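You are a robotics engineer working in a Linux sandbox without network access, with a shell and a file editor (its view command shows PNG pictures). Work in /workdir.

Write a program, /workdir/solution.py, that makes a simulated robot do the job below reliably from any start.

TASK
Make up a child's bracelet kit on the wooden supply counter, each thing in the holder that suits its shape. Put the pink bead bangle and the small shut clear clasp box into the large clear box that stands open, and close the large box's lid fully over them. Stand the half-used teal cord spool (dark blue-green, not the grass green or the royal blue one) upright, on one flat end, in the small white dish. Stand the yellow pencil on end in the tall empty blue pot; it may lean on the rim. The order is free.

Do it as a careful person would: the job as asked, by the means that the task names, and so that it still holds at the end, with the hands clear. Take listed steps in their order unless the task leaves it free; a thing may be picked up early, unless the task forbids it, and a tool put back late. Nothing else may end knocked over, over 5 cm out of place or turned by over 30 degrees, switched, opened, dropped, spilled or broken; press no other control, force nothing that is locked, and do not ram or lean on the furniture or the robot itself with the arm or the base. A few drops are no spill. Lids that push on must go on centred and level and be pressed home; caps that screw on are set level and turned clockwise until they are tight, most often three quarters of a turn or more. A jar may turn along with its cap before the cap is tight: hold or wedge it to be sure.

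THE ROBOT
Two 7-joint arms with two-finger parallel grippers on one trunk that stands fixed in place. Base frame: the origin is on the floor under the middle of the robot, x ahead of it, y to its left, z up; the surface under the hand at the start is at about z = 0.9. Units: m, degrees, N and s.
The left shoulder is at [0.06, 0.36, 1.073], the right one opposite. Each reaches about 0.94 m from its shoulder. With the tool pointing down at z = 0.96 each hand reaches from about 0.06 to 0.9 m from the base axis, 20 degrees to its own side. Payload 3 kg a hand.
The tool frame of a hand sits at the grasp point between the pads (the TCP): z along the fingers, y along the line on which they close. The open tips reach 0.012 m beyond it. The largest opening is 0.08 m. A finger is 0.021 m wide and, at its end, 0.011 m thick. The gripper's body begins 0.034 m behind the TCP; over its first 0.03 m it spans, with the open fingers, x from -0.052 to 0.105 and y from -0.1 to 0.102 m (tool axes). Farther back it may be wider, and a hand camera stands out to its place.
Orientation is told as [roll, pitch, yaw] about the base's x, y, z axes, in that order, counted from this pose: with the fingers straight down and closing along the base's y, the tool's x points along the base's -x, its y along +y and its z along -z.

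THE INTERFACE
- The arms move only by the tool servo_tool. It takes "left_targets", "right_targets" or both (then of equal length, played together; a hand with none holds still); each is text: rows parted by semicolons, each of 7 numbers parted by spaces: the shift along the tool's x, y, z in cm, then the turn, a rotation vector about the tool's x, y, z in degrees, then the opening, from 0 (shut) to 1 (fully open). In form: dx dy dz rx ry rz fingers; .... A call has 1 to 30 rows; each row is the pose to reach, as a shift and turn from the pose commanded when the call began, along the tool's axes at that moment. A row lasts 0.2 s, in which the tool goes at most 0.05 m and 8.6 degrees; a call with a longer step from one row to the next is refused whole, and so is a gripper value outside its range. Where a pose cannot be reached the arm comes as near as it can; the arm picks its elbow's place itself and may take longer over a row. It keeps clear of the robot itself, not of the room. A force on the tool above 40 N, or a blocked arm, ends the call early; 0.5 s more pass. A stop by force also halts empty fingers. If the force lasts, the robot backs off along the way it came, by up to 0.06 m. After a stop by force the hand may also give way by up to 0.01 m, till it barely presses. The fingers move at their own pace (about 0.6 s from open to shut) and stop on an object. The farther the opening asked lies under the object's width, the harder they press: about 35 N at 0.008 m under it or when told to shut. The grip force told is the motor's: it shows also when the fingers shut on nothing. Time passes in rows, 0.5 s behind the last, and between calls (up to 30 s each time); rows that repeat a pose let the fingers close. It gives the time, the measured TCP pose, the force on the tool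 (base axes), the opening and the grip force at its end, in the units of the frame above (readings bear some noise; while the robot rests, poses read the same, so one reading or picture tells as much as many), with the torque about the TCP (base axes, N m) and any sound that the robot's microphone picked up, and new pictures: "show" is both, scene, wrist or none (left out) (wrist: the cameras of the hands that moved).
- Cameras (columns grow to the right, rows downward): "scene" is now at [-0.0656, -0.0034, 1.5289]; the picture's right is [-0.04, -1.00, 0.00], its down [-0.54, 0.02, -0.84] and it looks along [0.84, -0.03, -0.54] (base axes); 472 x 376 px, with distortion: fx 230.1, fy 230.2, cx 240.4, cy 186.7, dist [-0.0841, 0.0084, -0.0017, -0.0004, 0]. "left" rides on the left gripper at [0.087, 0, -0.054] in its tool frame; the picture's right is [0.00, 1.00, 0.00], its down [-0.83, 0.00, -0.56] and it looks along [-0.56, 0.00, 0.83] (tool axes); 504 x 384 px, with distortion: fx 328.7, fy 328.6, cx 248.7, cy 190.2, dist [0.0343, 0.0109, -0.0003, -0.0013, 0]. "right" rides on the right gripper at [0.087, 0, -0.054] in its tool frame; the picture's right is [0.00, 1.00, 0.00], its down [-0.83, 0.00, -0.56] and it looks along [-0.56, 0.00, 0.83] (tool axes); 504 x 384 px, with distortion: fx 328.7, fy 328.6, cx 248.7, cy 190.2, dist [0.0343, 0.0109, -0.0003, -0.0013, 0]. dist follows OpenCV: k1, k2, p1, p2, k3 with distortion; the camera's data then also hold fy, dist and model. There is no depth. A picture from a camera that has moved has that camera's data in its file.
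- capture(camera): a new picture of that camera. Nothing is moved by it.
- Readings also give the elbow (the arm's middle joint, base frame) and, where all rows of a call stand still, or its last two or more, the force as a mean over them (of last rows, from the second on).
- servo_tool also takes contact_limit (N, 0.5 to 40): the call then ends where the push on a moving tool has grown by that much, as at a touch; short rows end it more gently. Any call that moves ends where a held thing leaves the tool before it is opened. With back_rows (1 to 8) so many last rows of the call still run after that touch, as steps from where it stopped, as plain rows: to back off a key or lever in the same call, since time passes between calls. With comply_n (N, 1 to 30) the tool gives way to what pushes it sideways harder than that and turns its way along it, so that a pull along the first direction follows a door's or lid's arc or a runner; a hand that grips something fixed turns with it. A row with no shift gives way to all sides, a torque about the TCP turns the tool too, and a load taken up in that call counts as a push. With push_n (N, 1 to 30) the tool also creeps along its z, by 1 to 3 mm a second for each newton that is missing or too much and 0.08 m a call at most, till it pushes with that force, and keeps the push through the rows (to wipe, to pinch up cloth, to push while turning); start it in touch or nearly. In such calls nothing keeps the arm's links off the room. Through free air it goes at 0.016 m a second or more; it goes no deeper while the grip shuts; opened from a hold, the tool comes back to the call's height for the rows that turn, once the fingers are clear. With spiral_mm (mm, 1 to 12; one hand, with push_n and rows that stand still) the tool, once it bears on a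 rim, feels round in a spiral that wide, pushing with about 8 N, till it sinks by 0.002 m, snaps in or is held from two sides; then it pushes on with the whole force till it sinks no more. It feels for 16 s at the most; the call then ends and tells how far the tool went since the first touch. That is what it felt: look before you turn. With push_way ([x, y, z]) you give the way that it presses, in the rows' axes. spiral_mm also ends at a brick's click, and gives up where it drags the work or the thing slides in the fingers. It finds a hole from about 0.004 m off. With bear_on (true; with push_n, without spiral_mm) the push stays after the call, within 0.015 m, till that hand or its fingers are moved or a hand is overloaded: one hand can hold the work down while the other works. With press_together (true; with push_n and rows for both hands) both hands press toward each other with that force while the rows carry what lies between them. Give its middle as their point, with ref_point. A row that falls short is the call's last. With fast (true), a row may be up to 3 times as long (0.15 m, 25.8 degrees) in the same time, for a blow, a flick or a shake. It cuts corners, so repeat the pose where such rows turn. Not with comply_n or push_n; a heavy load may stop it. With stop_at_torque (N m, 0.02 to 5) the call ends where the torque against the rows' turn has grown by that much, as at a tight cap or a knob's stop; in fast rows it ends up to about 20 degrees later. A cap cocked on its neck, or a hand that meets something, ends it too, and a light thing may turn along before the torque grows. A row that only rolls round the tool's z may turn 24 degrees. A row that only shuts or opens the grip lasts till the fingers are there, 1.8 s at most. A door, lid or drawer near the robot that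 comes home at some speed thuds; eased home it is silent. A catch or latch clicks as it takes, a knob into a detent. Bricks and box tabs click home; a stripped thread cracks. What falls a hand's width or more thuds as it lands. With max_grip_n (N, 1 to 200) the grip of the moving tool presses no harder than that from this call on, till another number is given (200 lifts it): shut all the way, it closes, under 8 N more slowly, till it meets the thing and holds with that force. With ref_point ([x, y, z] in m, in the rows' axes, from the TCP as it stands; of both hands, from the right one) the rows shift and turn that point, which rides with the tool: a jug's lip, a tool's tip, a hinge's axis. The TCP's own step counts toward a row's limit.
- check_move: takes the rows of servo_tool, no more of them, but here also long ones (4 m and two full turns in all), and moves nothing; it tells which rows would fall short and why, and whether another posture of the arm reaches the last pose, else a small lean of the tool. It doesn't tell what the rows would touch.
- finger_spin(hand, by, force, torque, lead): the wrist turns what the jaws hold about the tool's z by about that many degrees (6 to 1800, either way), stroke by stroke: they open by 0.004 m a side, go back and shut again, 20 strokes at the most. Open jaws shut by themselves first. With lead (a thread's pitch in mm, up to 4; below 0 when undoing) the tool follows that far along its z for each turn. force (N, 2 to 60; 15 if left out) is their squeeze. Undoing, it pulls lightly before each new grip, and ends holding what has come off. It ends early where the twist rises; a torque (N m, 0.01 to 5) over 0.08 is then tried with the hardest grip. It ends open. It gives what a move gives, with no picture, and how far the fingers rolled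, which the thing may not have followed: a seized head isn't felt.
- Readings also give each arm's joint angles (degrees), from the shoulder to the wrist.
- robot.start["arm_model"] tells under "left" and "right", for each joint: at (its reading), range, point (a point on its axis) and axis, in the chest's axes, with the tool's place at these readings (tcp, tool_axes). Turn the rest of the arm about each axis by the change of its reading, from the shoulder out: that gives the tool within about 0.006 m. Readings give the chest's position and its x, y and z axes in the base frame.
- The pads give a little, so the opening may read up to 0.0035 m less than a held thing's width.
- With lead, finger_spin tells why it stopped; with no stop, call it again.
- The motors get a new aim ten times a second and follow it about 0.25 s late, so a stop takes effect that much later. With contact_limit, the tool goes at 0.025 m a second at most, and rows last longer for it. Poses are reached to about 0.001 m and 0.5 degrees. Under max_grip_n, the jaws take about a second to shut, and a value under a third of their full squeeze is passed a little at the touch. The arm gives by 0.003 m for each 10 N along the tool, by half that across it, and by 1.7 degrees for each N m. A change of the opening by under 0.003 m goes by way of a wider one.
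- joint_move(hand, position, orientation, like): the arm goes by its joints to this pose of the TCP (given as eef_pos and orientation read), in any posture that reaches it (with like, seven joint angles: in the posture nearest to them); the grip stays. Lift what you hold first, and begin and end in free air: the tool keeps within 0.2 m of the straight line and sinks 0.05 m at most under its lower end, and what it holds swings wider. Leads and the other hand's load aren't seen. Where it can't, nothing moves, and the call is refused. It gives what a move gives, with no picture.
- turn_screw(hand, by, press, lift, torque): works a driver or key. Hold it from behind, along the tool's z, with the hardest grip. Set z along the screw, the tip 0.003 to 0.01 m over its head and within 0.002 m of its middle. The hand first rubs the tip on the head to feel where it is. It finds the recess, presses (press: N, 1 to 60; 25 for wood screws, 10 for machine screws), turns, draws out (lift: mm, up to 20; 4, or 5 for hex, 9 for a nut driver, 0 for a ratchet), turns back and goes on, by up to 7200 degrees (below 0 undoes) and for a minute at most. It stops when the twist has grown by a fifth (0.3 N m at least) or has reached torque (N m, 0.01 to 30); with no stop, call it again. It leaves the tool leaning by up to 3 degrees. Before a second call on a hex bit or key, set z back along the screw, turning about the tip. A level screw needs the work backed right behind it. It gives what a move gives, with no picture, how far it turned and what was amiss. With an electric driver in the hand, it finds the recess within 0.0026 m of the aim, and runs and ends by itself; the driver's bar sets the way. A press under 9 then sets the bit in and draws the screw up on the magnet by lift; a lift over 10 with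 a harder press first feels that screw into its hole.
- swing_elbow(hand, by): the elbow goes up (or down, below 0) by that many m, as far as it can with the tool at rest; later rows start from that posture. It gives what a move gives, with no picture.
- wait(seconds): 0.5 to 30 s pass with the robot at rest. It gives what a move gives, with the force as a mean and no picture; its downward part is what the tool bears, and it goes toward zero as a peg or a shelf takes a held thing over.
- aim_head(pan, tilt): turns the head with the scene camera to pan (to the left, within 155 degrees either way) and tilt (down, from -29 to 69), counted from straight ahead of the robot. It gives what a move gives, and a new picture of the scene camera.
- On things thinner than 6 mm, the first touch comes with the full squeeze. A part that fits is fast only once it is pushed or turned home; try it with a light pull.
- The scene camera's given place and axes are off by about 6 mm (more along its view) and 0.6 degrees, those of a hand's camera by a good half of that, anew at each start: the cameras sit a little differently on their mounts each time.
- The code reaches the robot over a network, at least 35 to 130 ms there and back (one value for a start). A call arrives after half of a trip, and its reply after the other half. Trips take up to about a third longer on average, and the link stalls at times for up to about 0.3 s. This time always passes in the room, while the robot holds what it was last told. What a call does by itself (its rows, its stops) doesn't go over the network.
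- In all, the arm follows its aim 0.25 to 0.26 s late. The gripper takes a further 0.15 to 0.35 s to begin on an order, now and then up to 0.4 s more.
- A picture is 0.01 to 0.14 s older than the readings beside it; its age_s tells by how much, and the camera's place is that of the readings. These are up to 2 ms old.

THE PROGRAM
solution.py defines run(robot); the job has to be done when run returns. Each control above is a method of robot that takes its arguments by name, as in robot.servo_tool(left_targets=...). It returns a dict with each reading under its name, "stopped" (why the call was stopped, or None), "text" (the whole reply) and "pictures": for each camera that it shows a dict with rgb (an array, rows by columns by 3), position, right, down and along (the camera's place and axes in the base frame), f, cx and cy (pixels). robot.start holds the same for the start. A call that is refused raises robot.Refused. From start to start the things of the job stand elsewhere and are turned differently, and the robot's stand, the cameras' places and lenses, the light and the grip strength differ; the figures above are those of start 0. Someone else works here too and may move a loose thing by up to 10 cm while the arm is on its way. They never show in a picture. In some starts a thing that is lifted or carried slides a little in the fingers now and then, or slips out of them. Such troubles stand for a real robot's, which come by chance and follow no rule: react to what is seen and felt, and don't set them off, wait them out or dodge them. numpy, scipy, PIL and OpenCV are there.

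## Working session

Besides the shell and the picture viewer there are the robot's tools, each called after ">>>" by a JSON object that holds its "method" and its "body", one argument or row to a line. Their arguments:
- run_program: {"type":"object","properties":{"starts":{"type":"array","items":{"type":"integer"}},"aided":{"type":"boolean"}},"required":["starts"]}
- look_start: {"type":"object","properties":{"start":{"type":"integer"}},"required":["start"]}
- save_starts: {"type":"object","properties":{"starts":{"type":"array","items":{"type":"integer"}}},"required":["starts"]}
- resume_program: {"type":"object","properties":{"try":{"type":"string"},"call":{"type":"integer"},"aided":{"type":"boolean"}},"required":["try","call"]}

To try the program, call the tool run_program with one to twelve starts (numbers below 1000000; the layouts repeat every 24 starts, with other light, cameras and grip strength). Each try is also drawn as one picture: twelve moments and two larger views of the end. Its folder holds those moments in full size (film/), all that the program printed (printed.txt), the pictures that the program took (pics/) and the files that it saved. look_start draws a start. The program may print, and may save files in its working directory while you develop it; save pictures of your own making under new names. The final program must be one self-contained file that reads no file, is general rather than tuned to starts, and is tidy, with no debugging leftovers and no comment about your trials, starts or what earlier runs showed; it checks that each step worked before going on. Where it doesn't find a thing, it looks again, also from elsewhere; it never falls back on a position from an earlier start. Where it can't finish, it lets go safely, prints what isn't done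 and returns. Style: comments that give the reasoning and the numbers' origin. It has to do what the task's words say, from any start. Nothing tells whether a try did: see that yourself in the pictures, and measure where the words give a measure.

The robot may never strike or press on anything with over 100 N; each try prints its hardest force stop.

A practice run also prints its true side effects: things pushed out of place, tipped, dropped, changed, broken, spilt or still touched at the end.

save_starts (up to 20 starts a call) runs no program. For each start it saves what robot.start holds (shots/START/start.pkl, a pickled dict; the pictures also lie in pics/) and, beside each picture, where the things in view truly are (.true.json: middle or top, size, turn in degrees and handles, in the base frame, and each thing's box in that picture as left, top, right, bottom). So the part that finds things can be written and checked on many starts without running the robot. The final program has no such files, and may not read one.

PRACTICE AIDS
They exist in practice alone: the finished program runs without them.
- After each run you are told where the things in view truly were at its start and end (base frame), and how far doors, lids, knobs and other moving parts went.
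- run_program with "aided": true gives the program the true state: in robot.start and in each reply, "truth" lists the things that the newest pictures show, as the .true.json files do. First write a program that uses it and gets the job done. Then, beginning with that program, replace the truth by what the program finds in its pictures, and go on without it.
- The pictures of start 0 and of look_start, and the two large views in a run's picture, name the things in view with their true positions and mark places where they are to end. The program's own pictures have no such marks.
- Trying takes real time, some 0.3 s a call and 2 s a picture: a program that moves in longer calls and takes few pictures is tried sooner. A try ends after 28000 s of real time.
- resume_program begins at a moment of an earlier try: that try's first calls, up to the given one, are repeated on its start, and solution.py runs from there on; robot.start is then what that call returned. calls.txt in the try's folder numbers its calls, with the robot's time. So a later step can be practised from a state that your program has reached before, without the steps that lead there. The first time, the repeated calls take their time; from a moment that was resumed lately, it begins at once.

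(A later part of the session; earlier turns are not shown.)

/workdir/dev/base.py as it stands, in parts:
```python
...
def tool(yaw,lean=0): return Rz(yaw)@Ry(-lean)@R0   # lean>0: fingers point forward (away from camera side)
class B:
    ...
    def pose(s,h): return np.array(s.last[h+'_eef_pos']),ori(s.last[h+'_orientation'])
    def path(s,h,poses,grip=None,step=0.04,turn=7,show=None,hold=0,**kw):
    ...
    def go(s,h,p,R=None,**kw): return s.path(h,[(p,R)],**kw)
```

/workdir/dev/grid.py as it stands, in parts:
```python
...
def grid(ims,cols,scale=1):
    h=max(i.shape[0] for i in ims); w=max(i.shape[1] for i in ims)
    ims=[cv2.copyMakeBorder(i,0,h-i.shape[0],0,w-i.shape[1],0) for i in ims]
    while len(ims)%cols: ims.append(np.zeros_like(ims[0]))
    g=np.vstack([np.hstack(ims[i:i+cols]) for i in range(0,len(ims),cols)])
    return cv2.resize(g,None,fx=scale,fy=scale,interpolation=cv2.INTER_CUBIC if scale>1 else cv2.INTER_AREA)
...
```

View /workdir/dev/g.png

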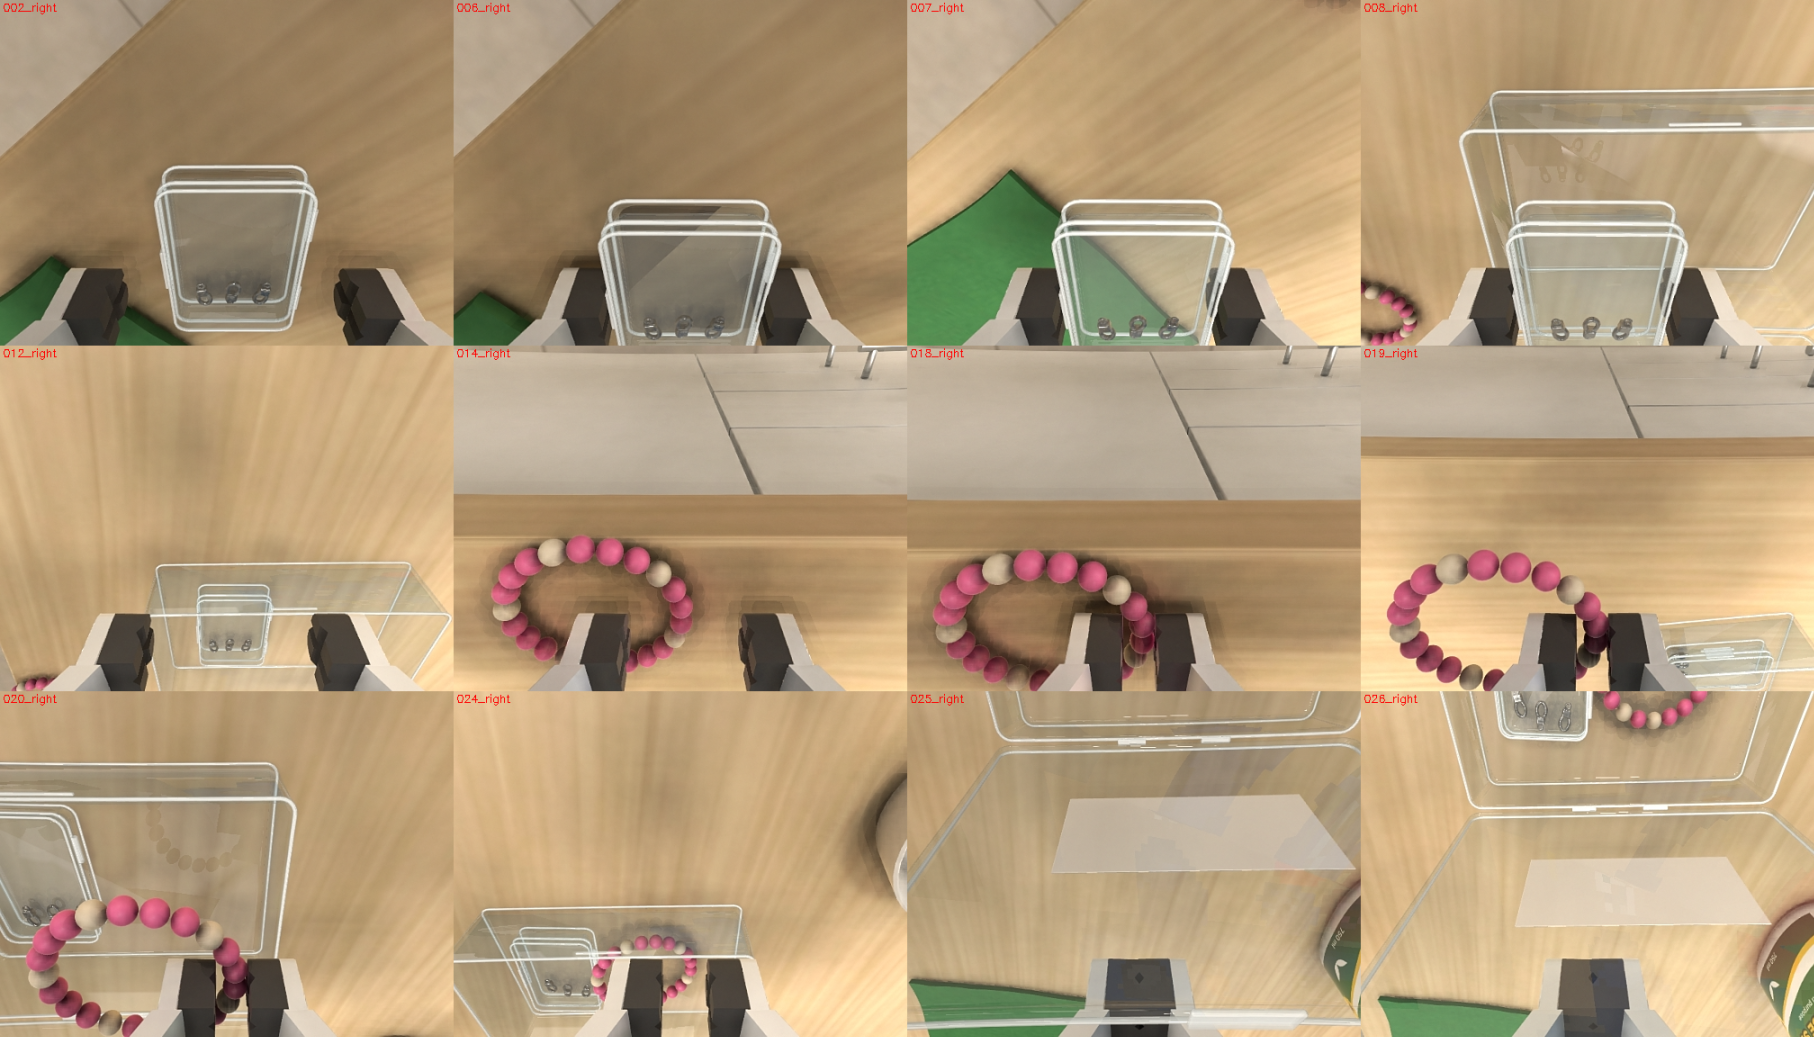

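```bash
cd /workdir; cat > solution.py <<'E'
import sys; sys.path.insert(0,'/workdir/dev')
from base import *
def run(robot):
    b=B(robot)
    b.go('left',[0.40,0.25,1.3],tool(0,0))
    b.go('right',[0.45,-0.15,1.25],tool(0,0),grip=0.5)
    b.go('left',[0.45,0.10,1.20],tool(-90,56))
    o=robot.capture(camera='left'); print(o['text'][:100]); print(b.pose('left'),b.pose('right'))
    pickle.dump((o['pictures']['left'],b.pose('right')),open('a.pkl','wb'))
    b.go('right',[0.45,-0.15,1.25],tool(90,0))
    o=robot.capture(camera='left')
    pickle.dump((o['pictures']['left'],b.pose('right')),open('b.pkl','wb'))
    b.go('left',[0.40,0.3,1.3],tool(0,0))
    b.go('right',[0.5,-0.55,1.25],tool(0,25),grip=1,show='both')
    b.go('right',[0.55,-0.55,1.3],tool(-30,45),grip=1,show='wrist')
    o=b.go('right',[1.0,-0.5,1.3],tool(0,0)); print(o['text'],o['stopped'],[k for k in o if 'short' in k])
E
```

```text
(no output)
```

>>> {"method": "run_program", "body": {
  "starts": [9]
}}

```text
start 9: the program ran to its end; ended at 22 s after 10 calls; force stops 0; side effects: none; picture: runs/007_start9/film.png
truly, at the start (base frame, m): bead bangle middle [0.558, -0.269, 0.904], turned 37.0 degrees; card box middle [0.738, -0.321, 0.918], turned 92.0 degrees; clasp box middle [0.893, -0.575, 0.904], turned -81.0 degrees; card box lid middle [0.67, -0.324, 0.991], turned to 100.1 degrees (shut 0.0, open 170.0); half-used cord spool middle [0.717, -0.002, 0.923], turned 66.0 degrees; sorting dish middle [0.927, -0.184, 0.916], turned 178.0 degrees; pencil middle [0.569, 0.13, 0.904], turned 89.0 degrees; spare tool pot middle [0.685, 0.203, 0.955], turned -72.0 degrees; spray bottle trigger middle [0.914, -0.304, 1.125], turned to -0.0 degrees (shut 0.0,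 open 20.0); microfibre cloth middle [0.657, -0.582, 0.903]; spray bottle middle [0.92, -0.34, 1.035], turned -80.0 degrees
truly, at the end (base frame, m): bead bangle middle [0.558, -0.269, 0.904], turned 37.0 degrees; card box middle [0.738, -0.321, 0.918], turned 92.0 degrees; clasp box middle [0.893, -0.575, 0.904], turned -81.0 degrees; card box lid middle [0.67, -0.324, 0.991], turned to 100.1 degrees (shut 0.0, open 170.0); half-used cord spool middle [0.717, -0.002, 0.923], turned 66.0 degrees; sorting dish middle [0.927, -0.184, 0.916], turned 178.0 degrees; pencil middle [0.569, 0.13, 0.904], turned 89.0 degrees; spare tool pot middle [0.685, 0.203, 0.955], turned -72.0 degrees; spray bottle trigger middle [0.914, -0.304, 1.125], turned to -0.0 degrees (shut 0.0, open 20.0); work lamp middle [0.891, -0.71, 1.128], turned -90.0 degrees; spray bottle middle [0.92, -0.34, 1.035], turned -80.0 degrees; clasp box lid middle [0.893, -0.575, 0.912], turned to -0.0 degrees (shut 0.0, open 170.0); lobster clasp middle [0.887, -0.6, 0.903], turned -73.0 degrees; lobster clasp middle [0.897, -0.598, 0.903], turned 89.0 degrees; lobster clasp middle [0.91, -0.597, 0.903], turned -95.0 degrees; microfibre cloth middle [0.657, -0.582, 0.903]
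truly, parts that move: card box lid turns from 0 (shut) to 170 (open) degrees: 100.1 at the start, 100.1 to 100.1 on the way, 100.1 at the end; spray bottle trigger turns from 0 (shut) to 20 (open) degrees: -0 at the start, -0 to -0 on the way, -0 at the end; clasp box lid turns from 0 (shut) to 170 (open) degrees: -0 at the start, -0 to -0 on the way, -0 at the end
taken
(array([0.4512, 0.1012, 1.1986]), array([[ 0.00196204,  0.99999391, -0.00288705],
       [ 0.56207995, -0.00349065, -0.82707554],
       [-0.82708057,  0.        , -0.56208338]])) (array([ 0.4513, -0.1505,  1.2497]), array([[-1.,  0.,  0.],
       [ 0.,  1.,  0.],
       [ 0.,  0., -1.]]))
t: 21.9
left_eef_pos: [0.3988, 0.2988, 1.3003]
left_orientation: [0.0, -0.1, 0.0]
left_ft_force: [0.5, 0.7, 0.3]
left_moment: [-0.01, 0.03, 0.02]
left_grip_width: 0.0802
left_grasp_force: 0.1
left_joint angles: [17.3, -35.5, -4.5, 118.3, -2.7, 96.9, 13.4]
left_elbow: [-0.0481, 0.3993, 1.3791]
right_eef_pos: [0.8001, -0.5223, 1.2988]
right_orientation: [-3.2, -20.0, -12.0]
right_ft_force: [-0.6, -0.4, 0.1]
right_moment: [-0.01, -0.01, 0.0]
right_grip_width: 0.0799
right_grasp_force: 0.0
right_joint angles: [-12.8, 41.7, 3.9, 28.3, -6.3, 90.1, 1.1]
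right_elbow: [0.3283, -0.4163, 1.2545]
right hand out of reach, approached as far as the arm can: row 7 (row 7: the arm is stretched; short by 0.013 m and 1.0 degrees)
right joints allow a turn about the tool's z of: [120.0, -210.0]
chest position: [-0.0001, 0.0, 1.0728]
chest axes: [[1.0, 0.0001, 0.0001], [-0.0001, 1.0, -0.0001], [-0.0001, 0.0001, 1.0]]
head pan, tilt: [-9.6, 38.2] None []
```

```bash
cd /workdir; d=$(ls -d runs/* | tail -1); cat > dev/cam.py <<'E'
import numpy as np,cv2,json
def project(c,P):
    P=np.asarray(P,float)-np.array(c['position']); z=P@np.array(c['along']); x=P@np.array(c['right'])/z; y=P@np.array(c['down'])/z
    k1,k2,p1,p2,k3=c['dist']; r2=x*x+y*y; s=1+k1*r2+k2*r2*r2
    return np.stack([c['f']*(x*s+2*p1*x*y+p2*(r2+2*x*x))+c['cx'],c['fy']*(y*s+p1*(r2+2*y*y)+2*p2*x*y)+c['cy']],-1)
E
python3 - $d <<'E'
import sys,pickle,cv2,numpy as np,glob
sys.path.insert(0,'dev'); from cam import *; from grid import grid
d=sys.argv[1]; ims=[]
for f,ax in (('a',0),('b',1)):
    c,(p,R)=pickle.load(open(f'{d}/{f}.pkl','rb')); im=cv2.resize(c['rgb'][...,::-1],None,fx=2,fy=2,interpolation=cv2.INTER_CUBIC)
    for a in np.arange(-0.12,0.121,0.02):
        for z in np.arange(-0.2,0.021,0.02):
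            v=np.zeros(3); v[ax]=a; v[2]=z
            u=project(c,p+R@v)*2+0.5; cv2.circle(im,tuple(int(round(t)) for t in u),2,(0,0,255) if abs(a)>1e-6 and abs(z)>1e-6 else (0,255,0),-1)
    ims.append(im[:650,150:850])
a=grid(ims,2)
b=grid([cv2.imread(f)[::-1,::-1] for f in sorted(glob.glob(d+'/pics/*right.png'))[1:]],2,1400/1008)
cv2.imwrite('dev/g.png',np.vstack([a,b]))
E
tail -8 $d/printed.txt | cut -c1-400
```

```text
right_grasp_force: 0.0
right_joint angles: [-12.8, 41.7, 3.9, 28.3, -6.3, 90.1, 1.1]
right_elbow: [0.3283, -0.4163, 1.2545]
right hand out of reach, approached as far as the arm can: row 7 (row 7: the arm is stretched; short by 0.013 m and 1.0 degrees)
right joints allow a turn about the tool's z of: [120.0, -210.0]
chest position: [-0.0001, 0.0, 1.0728]
chest axes: [[1.0, 0.0001, 0.0001], [-0.0001, 1.0, -0.0001], [-0.0001, 0.0001, 1.0]]
head pan, tilt: [-9.6, 38.2] None []
```

View /workdir/dev/g.png

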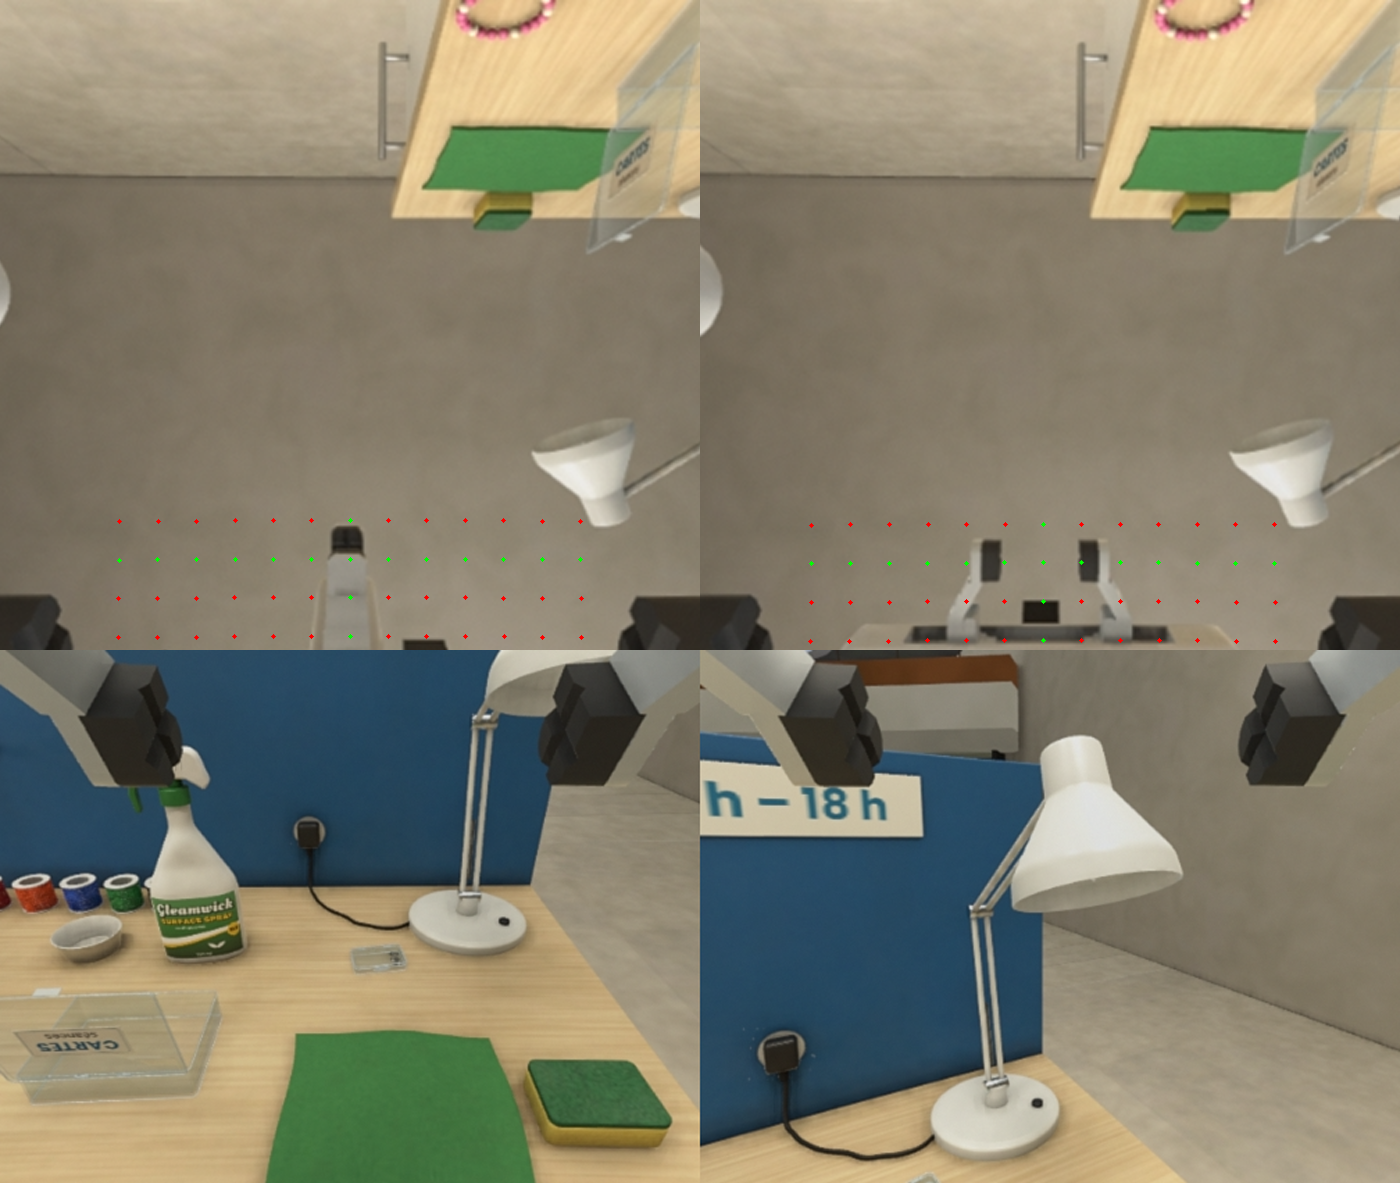

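```bash
cd /workdir; cat > solution.py <<'E'
import sys; sys.path.insert(0,'/workdir/dev')
from base import *
def run(robot):
    b=B(robot)
    b.go('left',[0.40,0.3,1.3],tool(0,0))
    b.go('right',[0.45,-0.15,1.15],tool(0,0),grip=0.5)
    b.go('left',[0.45,0.16,1.25],tool(-90,56))
    o=robot.capture(camera='left')
    pickle.dump((o['pictures']['left'],b.pose('right')),open('a.pkl','wb'))
    b.go('right',[0.45,-0.15,1.15],tool(90,0))
    o=robot.capture(camera='left')
    pickle.dump((o['pictures']['left'],b.pose('right')),open('b.pkl','wb'))
    b.go('left',[0.40,0.3,1.3],tool(0,0))
    b.go('right',[0.42,-0.70,1.2],tool(0,45),grip=1,show='wrist')
    b.go('right',[0.42,-0.3,1.25],tool(0,45),grip=1)
    b.go('right',[0.72,-0.25,1.25],tool(-70,45),grip=1,show='wrist')
E
```

```text
(no output)
```

>>> {"method": "run_program", "body": {
  "starts": [9],
  "aided": true
}}

```text
start 9: the program ran to its end; ended at 24 s after 10 calls; force stops 0; side effects: none; picture: runs/008_start9/film.png
truly, at the start (base frame, m): bead bangle middle [0.558, -0.269, 0.904], turned 37.0 degrees; card box middle [0.738, -0.321, 0.918], turned 92.0 degrees; clasp box middle [0.893, -0.575, 0.904], turned -81.0 degrees; card box lid middle [0.67, -0.324, 0.991], turned to 100.1 degrees (shut 0.0, open 170.0); half-used cord spool middle [0.717, -0.002, 0.923], turned 66.0 degrees; sorting dish middle [0.927, -0.184, 0.916], turned 178.0 degrees; pencil middle [0.569, 0.13, 0.904], turned 89.0 degrees; spare tool pot middle [0.685, 0.203, 0.955], turned -72.0 degrees; spray bottle trigger middle [0.914, -0.304, 1.125], turned to -0.0 degrees (shut 0.0, open 20.0); microfibre cloth middle [0.657, -0.582, 0.903]; spray bottle middle [0.92, -0.34, 1.035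], turned -80.0 degrees
truly, at the end (base frame, m): bead bangle middle [0.558, -0.269, 0.904], turned 37.0 degrees; card box middle [0.738, -0.321, 0.918], turned 92.0 degrees; clasp box middle [0.893, -0.575, 0.904], turned -81.0 degrees; card box lid middle [0.67, -0.324, 0.991], turned to 100.1 degrees (shut 0.0, open 170.0); half-used cord spool middle [0.717, -0.002, 0.923], turned 66.0 degrees; pencil middle [0.569, 0.13, 0.904], turned 89.0 degrees; spare tool pot middle [0.685, 0.203, 0.955], turned -72.0 degrees; spray bottle trigger middle [0.914, -0.304, 1.125], turned to -0.0 degrees (shut 0.0, open 20.0); spray bottle middle [0.92, -0.34, 1.035], turned -80.0 degrees
truly, parts that move: card box lid turns from 0 (shut) to 170 (open) degrees: 100.1 at the start, 100.1 to 100.1 on the way, 100.1 at the end; spray bottle trigger turns from 0 (shut) to 20 (open) degrees: -0 at the start, -0 to -0 on the way, -0 at the end
```

```bash
cd /workdir; d=$(ls -d runs/* | tail -1); python3 - $d <<'E'
import sys,pickle,cv2,numpy as np,glob,json
sys.path.insert(0,'dev'); from cam import *; from grid import grid
d=sys.argv[1]; ims=[]
for f,ax in (('a',0),('b',1)):
    c,(p,R)=pickle.load(open(f'{d}/{f}.pkl','rb')); im=cv2.resize(c['rgb'][...,::-1],None,fx=2,fy=2,interpolation=cv2.INTER_CUBIC)
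    for a in np.arange(-0.12,0.121,0.02):
        for z in np.arange(-0.28,0.021,0.02):
            v=np.zeros(3); v[ax]=a; v[2]=z
            u=project(c,p+R@v)*2+0.5; cv2.circle(im,tuple(int(round(t)) for t in u),2,(0,0,255) if abs(a)>1e-6 and abs(z)>1e-6 else (0,255,0),-1)
    ims.append(im[100:700,250:754])
a=grid(ims,2)
ims=[]
for f in sorted(glob.glob(d+'/pics/*right.png'))[1:]:
    im=cv2.imread(f); c=json.load(open(f[:-3]+'json'))
    for x in np.arange(0.65,1.11,0.05):
        for z in np.arange(0.9,1.41,0.05):
            u=project(c,[x,-0.71,z]); cv2.circle(im,tuple(int(round(t)) for t in u),1,(0,0,255) if abs(x-0.9)>1e-3 and abs(z-1.2)>1e-3 else (0,255,0),-1)
    ims.append(im[::-1,::-1])
b=grid(ims,2)
cv2.imwrite('dev/g.png',np.vstack([a,b]))
E
```

```text
(no output)
```

View /workdir/dev/g.png

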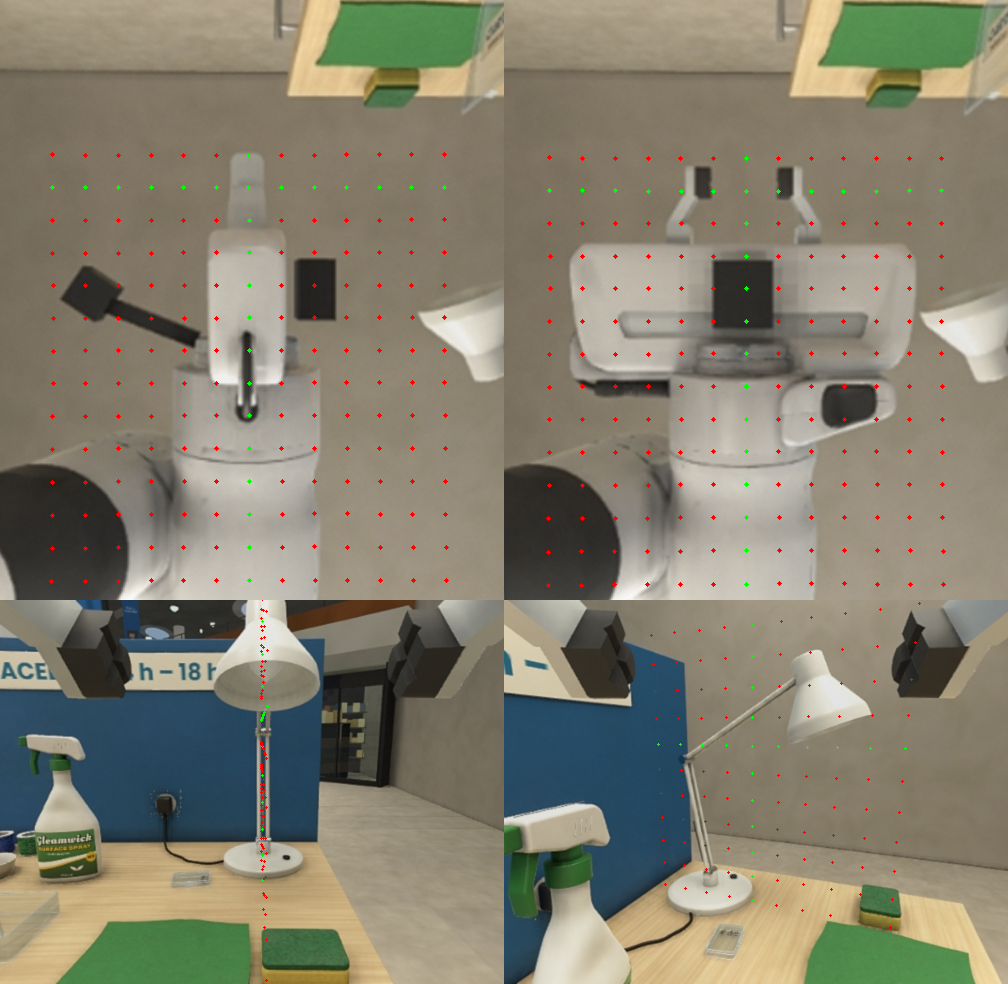

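```bash
cd /workdir; mkdir -p src; cat > src/1_head.py <<'E'
"""Make up the bracelet kit: clasp box and bangle into the large box, lid shut, spool
into the dish, pencil into the pot.

Things are found by fitting their known shapes to the pictures of the hand cameras.
Each move is chosen from many candidates by the arm's reach and by its distance from
all that stands on the counter.  A thing is looked at again right before it is gripped,
a holder right before it is filled, and each result once the hand has let go.

Units: m, degrees, N.  A "spot" is (x, y, yaw) of a thing.  A "pose" of a hand is
(x, y, z, yaw, lean about x, lean about y); its yaw is not wrapped, so that a blend of
two poses turns the wrist the way that its last joint allows.
"""
import itertools
from collections import namedtuple

import cv2
import numpy as np

# ------------------------------------------------------------------ sizes and geometry

TABLE = 0.9                               # the counter's top; each grip feels for it too

# The things, measured from pictures at known distances.
BOX = np.array([0.150, 0.111, 0.036])     # large box; its hinge runs along the +y rim
BOX_FLOOR = 0.002
LID_OPEN = 100.0                          # where a lid left standing open is looked for first
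CLASP = np.array([0.068, 0.045, 0.015])   # the shut clasp box
RING_R, BEAD = 0.029, 0.008               # bangle: circle through the beads, bead's width
SPOOL_R, SPOOL_H = 0.0245, 0.046
DISH_R, DISH_H, DISH_FLOOR = 0.0415, 0.033, 0.004
PENCIL_L, PENCIL_D = 0.172, 0.008
POT_R, POT_FOOT_R, POT_H = 0.059, 0.046, 0.109

# Where the middle of each loose thing lies over its support, and its half sizes.
HALF = {"clasp": CLASP / 2,
        "bangle": np.array([RING_R + BEAD / 2, RING_R + BEAD / 2, BEAD / 2]),
        "spool": np.array([SPOOL_R, SPOOL_R, SPOOL_H / 2]),
        "pencil": np.array([PENCIL_L, PENCIL_D, PENCIL_D]) / 2}
HOLDER = {"clasp": "box", "bangle": "box", "spool": "dish", "pencil": "pot"}

# The hand, from its data sheet.
OPENING, TIP, FINGER_HALF = 0.08, 0.012, 0.0105
DOWN = np.diag([-1.0, 1.0, -1.0])         # the tool's axes at orientation zero
UP = np.array([0.0, 0.0, 1.0])


def rot(x=0.0, y=0.0, z=0.0):
    """The rotation matrix of a rotation vector in degrees."""
    return cv2.Rodrigues(np.radians([float(x), float(y), float(z)]))[0]


def rotvec(matrix):
    """The rotation vector of a matrix, by way of its quaternion (sound near half turns too)."""
    return Rotation.from_matrix(matrix).as_rotvec(degrees=True)


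def unit(v):
    return v / (np.linalg.norm(v) + 1e-12)


def wrap(angle, period=360.0):
    return (angle + period / 2) % period - period / 2


def axes(pose):
    """The tool's axes at a pose, as columns."""
    return rot(pose[4], pose[5]) @ rot(z=pose[3]) @ DOWN


def pose_of(point, tool, near_yaw):
    """The pose with this grasp point and these axes whose yaw is nearest to near_yaw."""
    z = tool[:, 2]
    lean = unit(np.array([z[1], -z[0]])) * np.degrees(np.arccos(np.clip(-z[2], -1, 1)))
    turn = rot(*lean).T @ tool @ DOWN
    yaw = np.degrees(np.arctan2(turn[1, 0], turn[0, 0]))
    return np.array([*point, near_yaw + wrap(yaw - near_yaw), *lean])


def shifted(pose, by):
    return np.concatenate([pose[:3] + by, pose[3:]])


def backed(pose, by):
    """The pose drawn back along the fingers."""
    return shifted(pose, -by * axes(pose)[:, 2])


def blend(a, b, step, turn):
    """Poses from behind a up to b, at most step and turn apart."""
    d = b - a
    n = int(np.ceil(max(np.linalg.norm(d[:3]) / step, (abs(d[3]) + np.hypot(*d[4:])) / turn, 1)))
    return [a + d * i / n for i in range(1, n + 1)]


def at_spot(spot, points):
    """Points of a thing's own frame (origin on the counter) in the base frame."""
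    return np.asarray(points, float) @ rot(z=spot[2]).T + [spot[0], spot[1], TABLE]


def seen_from(spot, xy):
    """A place on the counter in the frame of a thing."""
    return rot(z=-spot[2])[:2, :2] @ (np.asarray(xy[:2]) - spot[:2])


def following(pose, old, new):
    """A pose that was made for a thing at one spot, moved along with it to another."""
    turn = rot(z=wrap(new[2] - old[2]))
    point = turn @ (pose[:3] - [old[0], old[1], 0]) + [new[0], new[1], 0]
    return pose_of(point, turn @ axes(pose), pose[3])


def circle(radius, z, count, centre=(0.0, 0.0), stretch=1.0):
    a = np.linspace(0, 2 * np.pi, count, endpoint=False)
    return np.column_stack([centre[0] + radius * np.cos(a),
                            centre[1] + stretch * radius * np.sin(a), np.full(count, z)])


def line(a, b, count):
    return np.linspace(np.asarray(a, float), np.asarray(b, float), count)


def on_lid(x, radius, angle, above=0.0):
    """A point of the large lid, that far from the hinge, in the box's frame."""
    c, s = np.cos(np.radians(angle)), np.sin(np.radians(angle))
    return np.array([x, BOX[1] / 2 - radius * c + above * s, BOX[2] + radius * s + above * c])

E
sed -i 's/^import numpy as np$/import numpy as np\nfrom scipy.spatial.transform import Rotation/' src/1_head.py
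cat > src/3_arm.py <<'E'

# ------------------------------------------------------------------------------ the arm

# How a thing sits in the hand: its middle and its axes in the tool's frame.
Hold = namedtuple("Hold", "name point axes")


def hand_boxes(width):
    """The hand as boxes (low corner, high corner) in the tool's frame, the fingers first.

    Measured on side views: a finger is 12 mm thick over its pad and 26 mm at its root.
    """
    tip, root = width / 2 + 0.012, width / 2 + 0.026
    return np.array([[[-0.0105, -tip, -0.010], [0.0105, tip, TIP]],
                     [[-0.012, -root, -0.034], [0.012, root, -0.014]],
                     [[-0.024, -0.104, -0.125], [0.024, 0.104, -0.034]],     # body
                     [[-0.053, -0.020, -0.085], [0.0, 0.020, -0.042]],       # block on its back
                     [[0.0, -0.016, -0.100], [0.112, 0.016, -0.042]],        # camera and stalk
                     [[-0.040, -0.095, -0.160], [0.040, 0.095, -0.112]]])    # wrist's buttons


def corners(box):
    return np.array(list(itertools.product(*np.asarray(box).T)))


class Arm:
    """One arm: a rough model to rank poses by, and the calls that move it."""

    def __init__(self, robot, side):
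        self.robot, self.side = robot, side
        model = robot.start["arm_model"][side]
        joints, tcp = np.array(model["point"]), np.array(model["tcp"])
        along = np.array(model["tool_axes"])[2]
        self.shoulder = joints[0] + robot.start["chest position"]
        self.upper = np.linalg.norm(joints[3] - joints[0])
        self.fore = np.linalg.norm(joints[5] - joints[3])
        self.length = (tcp - joints[5]) @ along
        self.offset = np.linalg.norm(tcp - joints[5] - self.length * along)
        # The last joint's range, as the hand's yaw counted from the arm's own heading.
        self.twists = sorted(-np.sign(np.dot(model["axis"][6], along)) * np.array(model["range"][6]))
        self.reading = robot.start
        self.aim = self.measured(0.0)            # the commanded pose, which rows count from
        self.opening = self.width
        self.hold = None

    # ---- model

    def heading(self, point):
        return np.degrees(np.arctan2(point[1] - self.shoulder[1], point[0] - self.shoulder[0]))

    def poses(self, point, tool):
        """The poses for this place of the tool: near the wrist's stops there are two."""
        pose = pose_of(point, tool, self.heading(point) + np.mean(self.twists))
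        twist = pose[3] - self.heading(point)
        turns = [t for t in (0, 360, -360) if self.twists[0] - 30 < twist + t < self.twists[1] + 30]
        return [pose + [0, 0, 0, t, 0, 0] for t in turns]

    def skeleton(self, pose):
        """With the elbow up: the wrist's two joints, the elbow, the forearm's axis, spare reach."""
        z = axes(pose)[:, 2]
        head = pose[:3] - self.length * z
        forearm = unit(head - self.shoulder)
        for _ in range(2):
            wrist = head - self.offset * unit(forearm - (forearm @ z) * z)
            span = np.linalg.norm(wrist - self.shoulder)
            out = (wrist - self.shoulder) / span
            up = unit(UP - out[2] * out)
            a = (span ** 2 + self.upper ** 2 - self.fore ** 2) / (2 * span)
            elbow = self.shoulder + a * out + np.sqrt(max(self.upper ** 2 - a * a, 0)) * up
            # The elbow sits off the forearm's axis, which so points 12 degrees lower.
            chord = unit(wrist - elbow)
            forearm = unit(chord - 0.21 * unit(up - (up @ chord) * chord))
        return head, wrist, elbow, forearm, self.upper + self.fore - span

    def strain(self, pose):
        """0 for an easy pose, more near the arm's limits, infinite beyond them."""
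        head, wrist, _, forearm, spare = self.skeleton(pose)
        tool, out = axes(pose), head - wrist
        twist = np.degrees(np.arctan2(-out @ tool[:, 1], -out @ tool[:, 0]))
        rough = pose[3] - self.heading(pose)
        twist = rough + wrap(twist - rough)
        over = max(self.twists[0] - twist, twist - self.twists[1])
        bend = np.degrees(np.arccos(np.clip(forearm @ tool[:, 2], -1, 1)))
        # A swing of the elbow makes up for some 25 degrees beyond the last joint's stop;
        # a wrist that is nearly straight would have to flip.
        if not 0.006 < spare < 0.45 or over > 25 or bend < 15:
            return np.inf
        return 2 * max(0, 1 - spare / 0.04) ** 2 + max(0, over + 15) / 15 + max(0, 40 - bend) / 25

    def clearance(self, pose, cloud, width, hold=None, fingers=True):
        """The least distance of hand, wrist, forearm and held thing from a cloud of points.

        The counter counts for all but the fingers and the held thing, which have to touch it.
        """
        tool, boxes = axes(pose), hand_boxes(width)
        middle, half = boxes.mean(1), (boxes[:, 1] - boxes[:, 0]) / 2
        least = (pose[2] + middle[2:] @ tool[2] - half[2:] @ np.abs(tool[2])).min() - TABLE
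        local = (cloud - pose[:3]) @ tool
        local = local[np.einsum("ij,ij->i", local, local) < 0.25 ** 2]
        if len(local):
            first = 0 if fingers else 2
            gaps = np.maximum(np.abs(local[:, None] - middle[first:]) - half[first:], 0)
            least = min(least, np.sqrt(np.einsum("ijk,ijk->ij", gaps, gaps).min()))
            if hold:
                gaps = np.maximum(np.abs((local - hold.point) @ hold.axes) - HALF[hold.name], 0)
                least = min(least, np.sqrt(np.einsum("ij,ij->i", gaps, gaps).min()))
        # The links as round bars; the forearm carries its wrist by a blade at the side.
        head, wrist, elbow, forearm, _ = self.skeleton(pose)
        side = 0.07 * unit(np.cross(forearm, tool[:, 2]))
        bars = [(pose[:3] - 0.15 * tool[:, 2], pose[:3] - 0.25 * tool[:, 2], 0.048),
                (head, wrist, 0.056), (wrist, elbow, 0.06),
                (wrist + side, wrist + side - 0.2 * forearm, 0.05),
                (wrist - side, wrist - side - 0.2 * forearm, 0.05)]
        tall = cloud[cloud[:, 2] > min(wrist[2], bars[0][0][2]) - 0.11]
        for a, b, radius in bars:
            least = min(least, min(a[2], b[2]) - radius - TABLE)
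            if len(tall):
                d = tall - a
                d = d - np.clip(d @ (b - a) / ((b - a) @ (b - a)), 0, 1)[:, None] * (b - a)
                least = min(least, np.sqrt(np.einsum("ij,ij->i", d, d).min()) - radius)
        return least

    # ---- readings and moves

    @property
    def width(self):
        return self.reading[self.side + "_grip_width"]

    def measured(self, near_yaw=None):
        tool = Rotation.from_euler("xyz", self.reading[self.side + "_orientation"], degrees=True)
        return pose_of(self.reading[self.side + "_eef_pos"], tool.as_matrix() @ DOWN,
                       self.aim[3] if near_yaw is None else near_yaw)

    def rows(self, poses):
        """The targets' text for these poses, counted from the commanded one."""
        tool, grip = axes(self.aim), np.clip(self.opening / OPENING, 0, 1)
        rows = [[*(100 * (p[:3] - self.aim[:3]) @ tool), *rotvec(tool.T @ axes(p)), grip] for p in poses]
        return {self.side + "_targets": "; ".join(" ".join(f"{v:.3f}" for v in row) for row in rows)}

    def reaches(self, poses):
        """Whether the robot's own check lets the arm run through these poses."""
        rows = [p for a, b in zip([self.aim] + poses, poses) for p in blend(a, b, 0.5, 60)]
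        if len(rows) > 30:
            rows = [rows[i] for i in np.linspace(0, len(rows) - 1, 30).round().astype(int)]
        return "every row is in reach" in self.robot.check_move(**self.rows(rows))["text"]

    def move(self, poses, opening=None, step=0.03, rest=1, **options):
        """Runs through the poses; tells whether it got to the last one.

        The arm follows 0.25 s late, so each pose is given twice, lest the corner be cut.
        """
        if opening is not None:
            self.opening = opening
        rows = []
        for a, b in zip([self.aim] + poses, poses):
            rows += blend(a, b, step, 7.5) + [b]
        rows = rows[:-1] + rows[-1:] * rest
        calls = int(np.ceil(len(rows) / 30))
        for part in np.array_split(np.array(rows), calls):
            self.reading = self.robot.servo_tool(**self.rows(part), **options)
            cut_short = self.reading["stopped"] or "out of reach" in self.reading["text"]
            if cut_short:
                passed = np.vstack([self.aim, part])
                misses = [np.linalg.norm(((self.measured(p[3]) - p) * [1, 1, 1, .002, .002, .002]))
                          for p in passed]
                self.aim = self.measured(passed[int(np.argmin(misses))][3])
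                return False
            # Readings scatter by 1 mm round the commanded pose: going half the way to
            # them keeps our count of it from drifting, without taking on their noise.
            self.aim = (part[-1] + self.measured(part[-1][3])) / 2
        return True

    def feel(self, pose, force=3.0):
        """Creeps toward a pose; tells whether it met something on the way."""
        self.move([pose], step=0.003, rest=0, contact_limit=force)
        return bool(self.reading["stopped"])

    def set_fingers(self, opening, **options):
        """Opens or shuts in place; under a force limit the jaws need up to 1.4 s."""
        self.move([self.aim], opening, rest=7 if options else 3, **options)

E
cat > src/4_plan.py <<'E'

# ----------------------------------------------------------------- what is in the way

def tube(foot, top, height, base=0.0, centre=(0.0, 0.0), stretch=1.0):
    """Points about 1 cm apart on the wall of a round thing."""
    shares = np.linspace(0, 1, int(height / 0.014) + 2)
    count = int(2 * np.pi * max(foot, top) * max(stretch, 1) / 0.011) + 4
    return np.vstack([circle(foot + s * (top - foot), base + s * height, count, centre, stretch)
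                      for s in shares])


def plate(a, b, c):
    """Points about 1 cm apart on the rectangle with corners a, b (next to a) and c (next to a)."""
    a, b, c = (np.asarray(v, float) for v in (a, b, c))
    u, v = (np.linspace(0, 1, int(np.linalg.norm(e - a) / 0.011) + 2) for e in (b, c))
    return (a + u[:, None, None] * (b - a) + v[None, :, None] * (c - a)).reshape(-1, 3)


def lid_points(angle):
    x = BOX[0] / 2
    # The catch's tab stands out 1 cm from the inner side of the free edge.
    tab = line(on_lid(-0.015, BOX[1], angle, -0.01), on_lid(0.015, BOX[1], angle, -0.01), 4)
    return np.vstack([plate(on_lid(-x, 0, angle, 0.002), on_lid(x, 0, angle, 0.002),
                            on_lid(-x, BOX[1], angle, 0.002)), tab])


def box_walls():
    x, y, z = BOX * [0.5, 0.5, 1]
    ends = [(-x, -y), (x, -y), (x, y), (-x, y)]
    return np.vstack([plate((*a, z), (*b, z), (*a, 0.008)) for a, b in zip(ends, ends[1:] + ends)])


def top_face(half):
    return plate(half * [-1, -1, 2], half * [1, -1, 2], half * [-1, 1, 2])


# Each thing as points in its own frame.  The lamp's shade hangs 0.175 m before its foot.
BODIES = {
    "box": box_walls(),
    "clasp": top_face(HALF["clasp"]),
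    "bangle": circle(RING_R + 0.003, BEAD, 20),
    "spool": tube(SPOOL_R, SPOOL_R, SPOOL_H),
    "dish": tube(0.033, DISH_R, DISH_H),
    "pencil": top_face(HALF["pencil"]),
    "pot": tube(POT_FOOT_R, POT_R, POT_H),
    "jar": np.vstack([tube(0.038, 0.038, 0.102), circle(0.02, 0.102, 10)]),
    "bottle": np.vstack([tube(0.032, 0.032, 0.16, stretch=1.8), tube(0.022, 0.022, 0.11, 0.16, stretch=2.7)]),
    "lamp": np.vstack([tube(0.078, 0.07, 0.022), line((0, 0, 0.02), (0.05, 0, 0.28), 20),
                       line((0.05, 0, 0.28), (-0.12, 0, 0.42), 15), tube(0.075, 0.04, 0.16, 0.3, (-0.175, 0))]),
}

HEIGHTS = TABLE + np.array([0.0, 0.09, 0.125, 0.16, 0.2, 0.24, 0.29, 0.35])


def find_route(arm, start, end, cloud, width, hold=None):
    """The lowest clear way between two poses, as a list of poses, or None.

    Low ways come first, so that a thing which slips has not far to fall.  Besides rising,
    a way may draw back toward the robot, which gives reach and leads round tall things.
    """
    def gap(pose):
        return arm.clearance(pose, cloud, width, hold)

    # 2.5 cm covers the errors of sight and of following; close by the ends less has to do.
    ends = [(p, gap(p) - 0.003) for p in (start, end)]

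    def is_clear(pose):
        need = min(0.025, *(g + 0.15 * np.linalg.norm((pose - p) * [1, 1, 1, .002, .002, .002])
                            for p, g in ends))
        near_start = np.linalg.norm(pose[:3] - start[:3]) < 0.03
        return (near_start or np.isfinite(arm.strain(pose))) and gap(pose) >= need

    def via(pose, height, back):
        return np.array([max(pose[0] - back, min(pose[0], 0.55)), pose[1], max(pose[2], height), *pose[3:]])

    tried = {}

    def leg_is_clear(a, b):
        key = (a.tobytes(), b.tobytes())
        if key not in tried:
            tried[key] = all(is_clear(p) for p in blend(a, b, 0.025, 12))
        return tried[key]

    ways = itertools.product(HEIGHTS, (0.0, 0.07, 0.15, 0.26), (False, True), (False, True))
    for height, back, rise_first, sink_last in sorted(ways, key=lambda w: w[0] + 0.4 * w[1]):
        way = [start]
        for pose in ([via(start, height, 0)] * rise_first + [via(start, height, back), via(end, height, back)]
                     + [via(end, height, 0)] * sink_last + [end]):
            if np.abs(pose - way[-1]).max() > 1e-6:
                way.append(pose)
        if all(leg_is_clear(a, b) for a, b in zip(way, way[1:])):
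            return way[1:] or [end]
    return None


def cheapest(options, cloud, width, count, hold=None):
    """The best of (cost, arm, poses, extra), by that cost, the arm's strain and the room left."""
    ranked = [(cost + max(arm.strain(p) for p in poses), arm, poses, extra)
              for cost, arm, poses, extra in options]
    best = []
    for cost, arm, poses, extra in sorted(ranked, key=lambda o: o[0]):
        if not np.isfinite(cost) or (len(best) == count and cost >= best[-1][0]):
            break
        gap = min(arm.clearance(p, cloud, width, hold) for p in poses)
        if gap >= 0.004:                 # sight is good to some 3 mm from close by
            best.append((cost + 4 * max(0, 1 - gap / 0.025) ** 2, arm, poses, extra))
            best = sorted(best, key=lambda o: o[0])[:count]
    return best


# -------------------------------------------------------------------- grips and goals

# The thing's width between the pads, the opening to come down with, and the squeeze.
Grip = namedtuple("Grip", "cost point tool hold width opening force")
# Where a thing's middle and axes are to be, and how high over that the hand comes in.
Goal = namedtuple("Goal", "cost point axes lift")


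def pitched(yaw, pitch):
    """Tool axes with level pads; a pitch above 0 lowers the camera's side of the hand."""
    return rot(z=yaw) @ rot(y=-pitch) @ DOWN


def tip_height(pitch):
    """How high the grasp point is when a corner of the fingertips is 1 mm over the counter."""
    a = np.radians(abs(pitch))
    return TIP * np.cos(a) + FINGER_HALF * np.sin(a) + 0.001


def grip_on(name, frame, cost, point, yaw, pitch, width, opening, force, lying=np.eye(3)):
    """A grip given in a frame that stands on the counter under the thing's middle."""
    tool = pitched(yaw, pitch)
    middle = UP * (np.abs(lying[2]) @ HALF[name])
    hold = Hold(name, (middle - point) @ tool, tool.T @ lying)
    return Grip(cost + abs(pitch) / 30, at_spot(frame, point), rot(z=frame[2]) @ tool, hold,
                width, opening, force)


def grips_for(name, spot):
    """All the ways to take hold of a thing that lies at this spot."""
    yaws = range(0, 360, 15)
    if name == "clasp":
        # Across its width; only where that fails across its length, which leaves 6 mm a side.
        # 15 N hold it and do not spring its lid.
        for yaw, pitch, slide in itertools.product((0, 180), (0, 8, -8, 16, -16, 26, -26, -36), (0, 0.012, -0.012)):
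            point = np.array([slide, 0, tip_height(pitch)])
            yield grip_on(name, spot, 40 * abs(slide), point, yaw, pitch, CLASP[1], 0.068, 15)
            if not slide:
                yield grip_on(name, spot, 1.0, point, yaw + 90, pitch, CLASP[0], OPENING, 15)
    elif name == "bangle":
        # One finger inside the ring and one outside: so it can be laid close to a wall.
        for yaw, pitch, side in itertools.product(yaws, (0, 10, -10, 22, -22, -34), (1, -1)):
            point = np.array([0, side * RING_R, tip_height(pitch)])
            yield grip_on(name, (*spot[:2], yaw), 0, point, 0, pitch, BEAD, 0.036, 20)
    elif name == "spool":
        # By its upper flange, so that the fingers stay over the rim of the dish.
        for yaw, pitch in itertools.product(yaws, (0, 12, -12, 22, -22, -32, -42)):
            point = np.array([0, 0, SPOOL_H - 0.004])
            yield grip_on(name, (*spot[:2], yaw), 0, point, 0, pitch, 2 * SPOOL_R, OPENING, 20)
    else:
        # Near the end that will be on top, the fingers slanting toward the other one: the
        # hand then stays over the pot's rim and need not be laid flat.  The frame's x points
        # to the end that will go down.
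        for end, back, slant, yaw in itertools.product((0, 180), (0.06, 0.045), (0, 12, 24), (0, 180)):
            point = np.array([-back, 0, tip_height(slant)])
            yield grip_on(name, (*spot[:2], spot[2] + end), (24 - 2 * slant) / 30 + 20 * (0.06 - back) + 0.8,
                          point, yaw, slant if yaw == 0 else -slant, PENCIL_D, 0.036, 25)


def goals_for(hold, spot, free_end):
    """Where the held thing may be set down in its holder, which stands at this spot."""
    turn = rot(z=spot[2])
    if hold.name in ("clasp", "bangle"):
        # The hand's long body has to run along the hinge, the camera away from the lid, and the
        # fingers' thick roots need 3 cm to the end walls: so both grasp points lie near the
        # middle, a little to the front.  A thing may land slightly tipped; it then settles.
        for flip, skew, tip, y in itertools.product((90, -90), (0, 7, -7), (0, 5, -5, 10, -10), (-0.010, -0.014)):
            lying = rot(x=tip) @ rot(z=flip + skew)
            tool = lying @ hold.axes.T
            ring_side = (tool @ hold.point)[0] * free_end
            if tool[1, 0] > -0.7 or (hold.name == "bangle" and ring_side < 0):
                continue
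            x = -0.008 * free_end if hold.name == "clasp" else 0.031 * free_end
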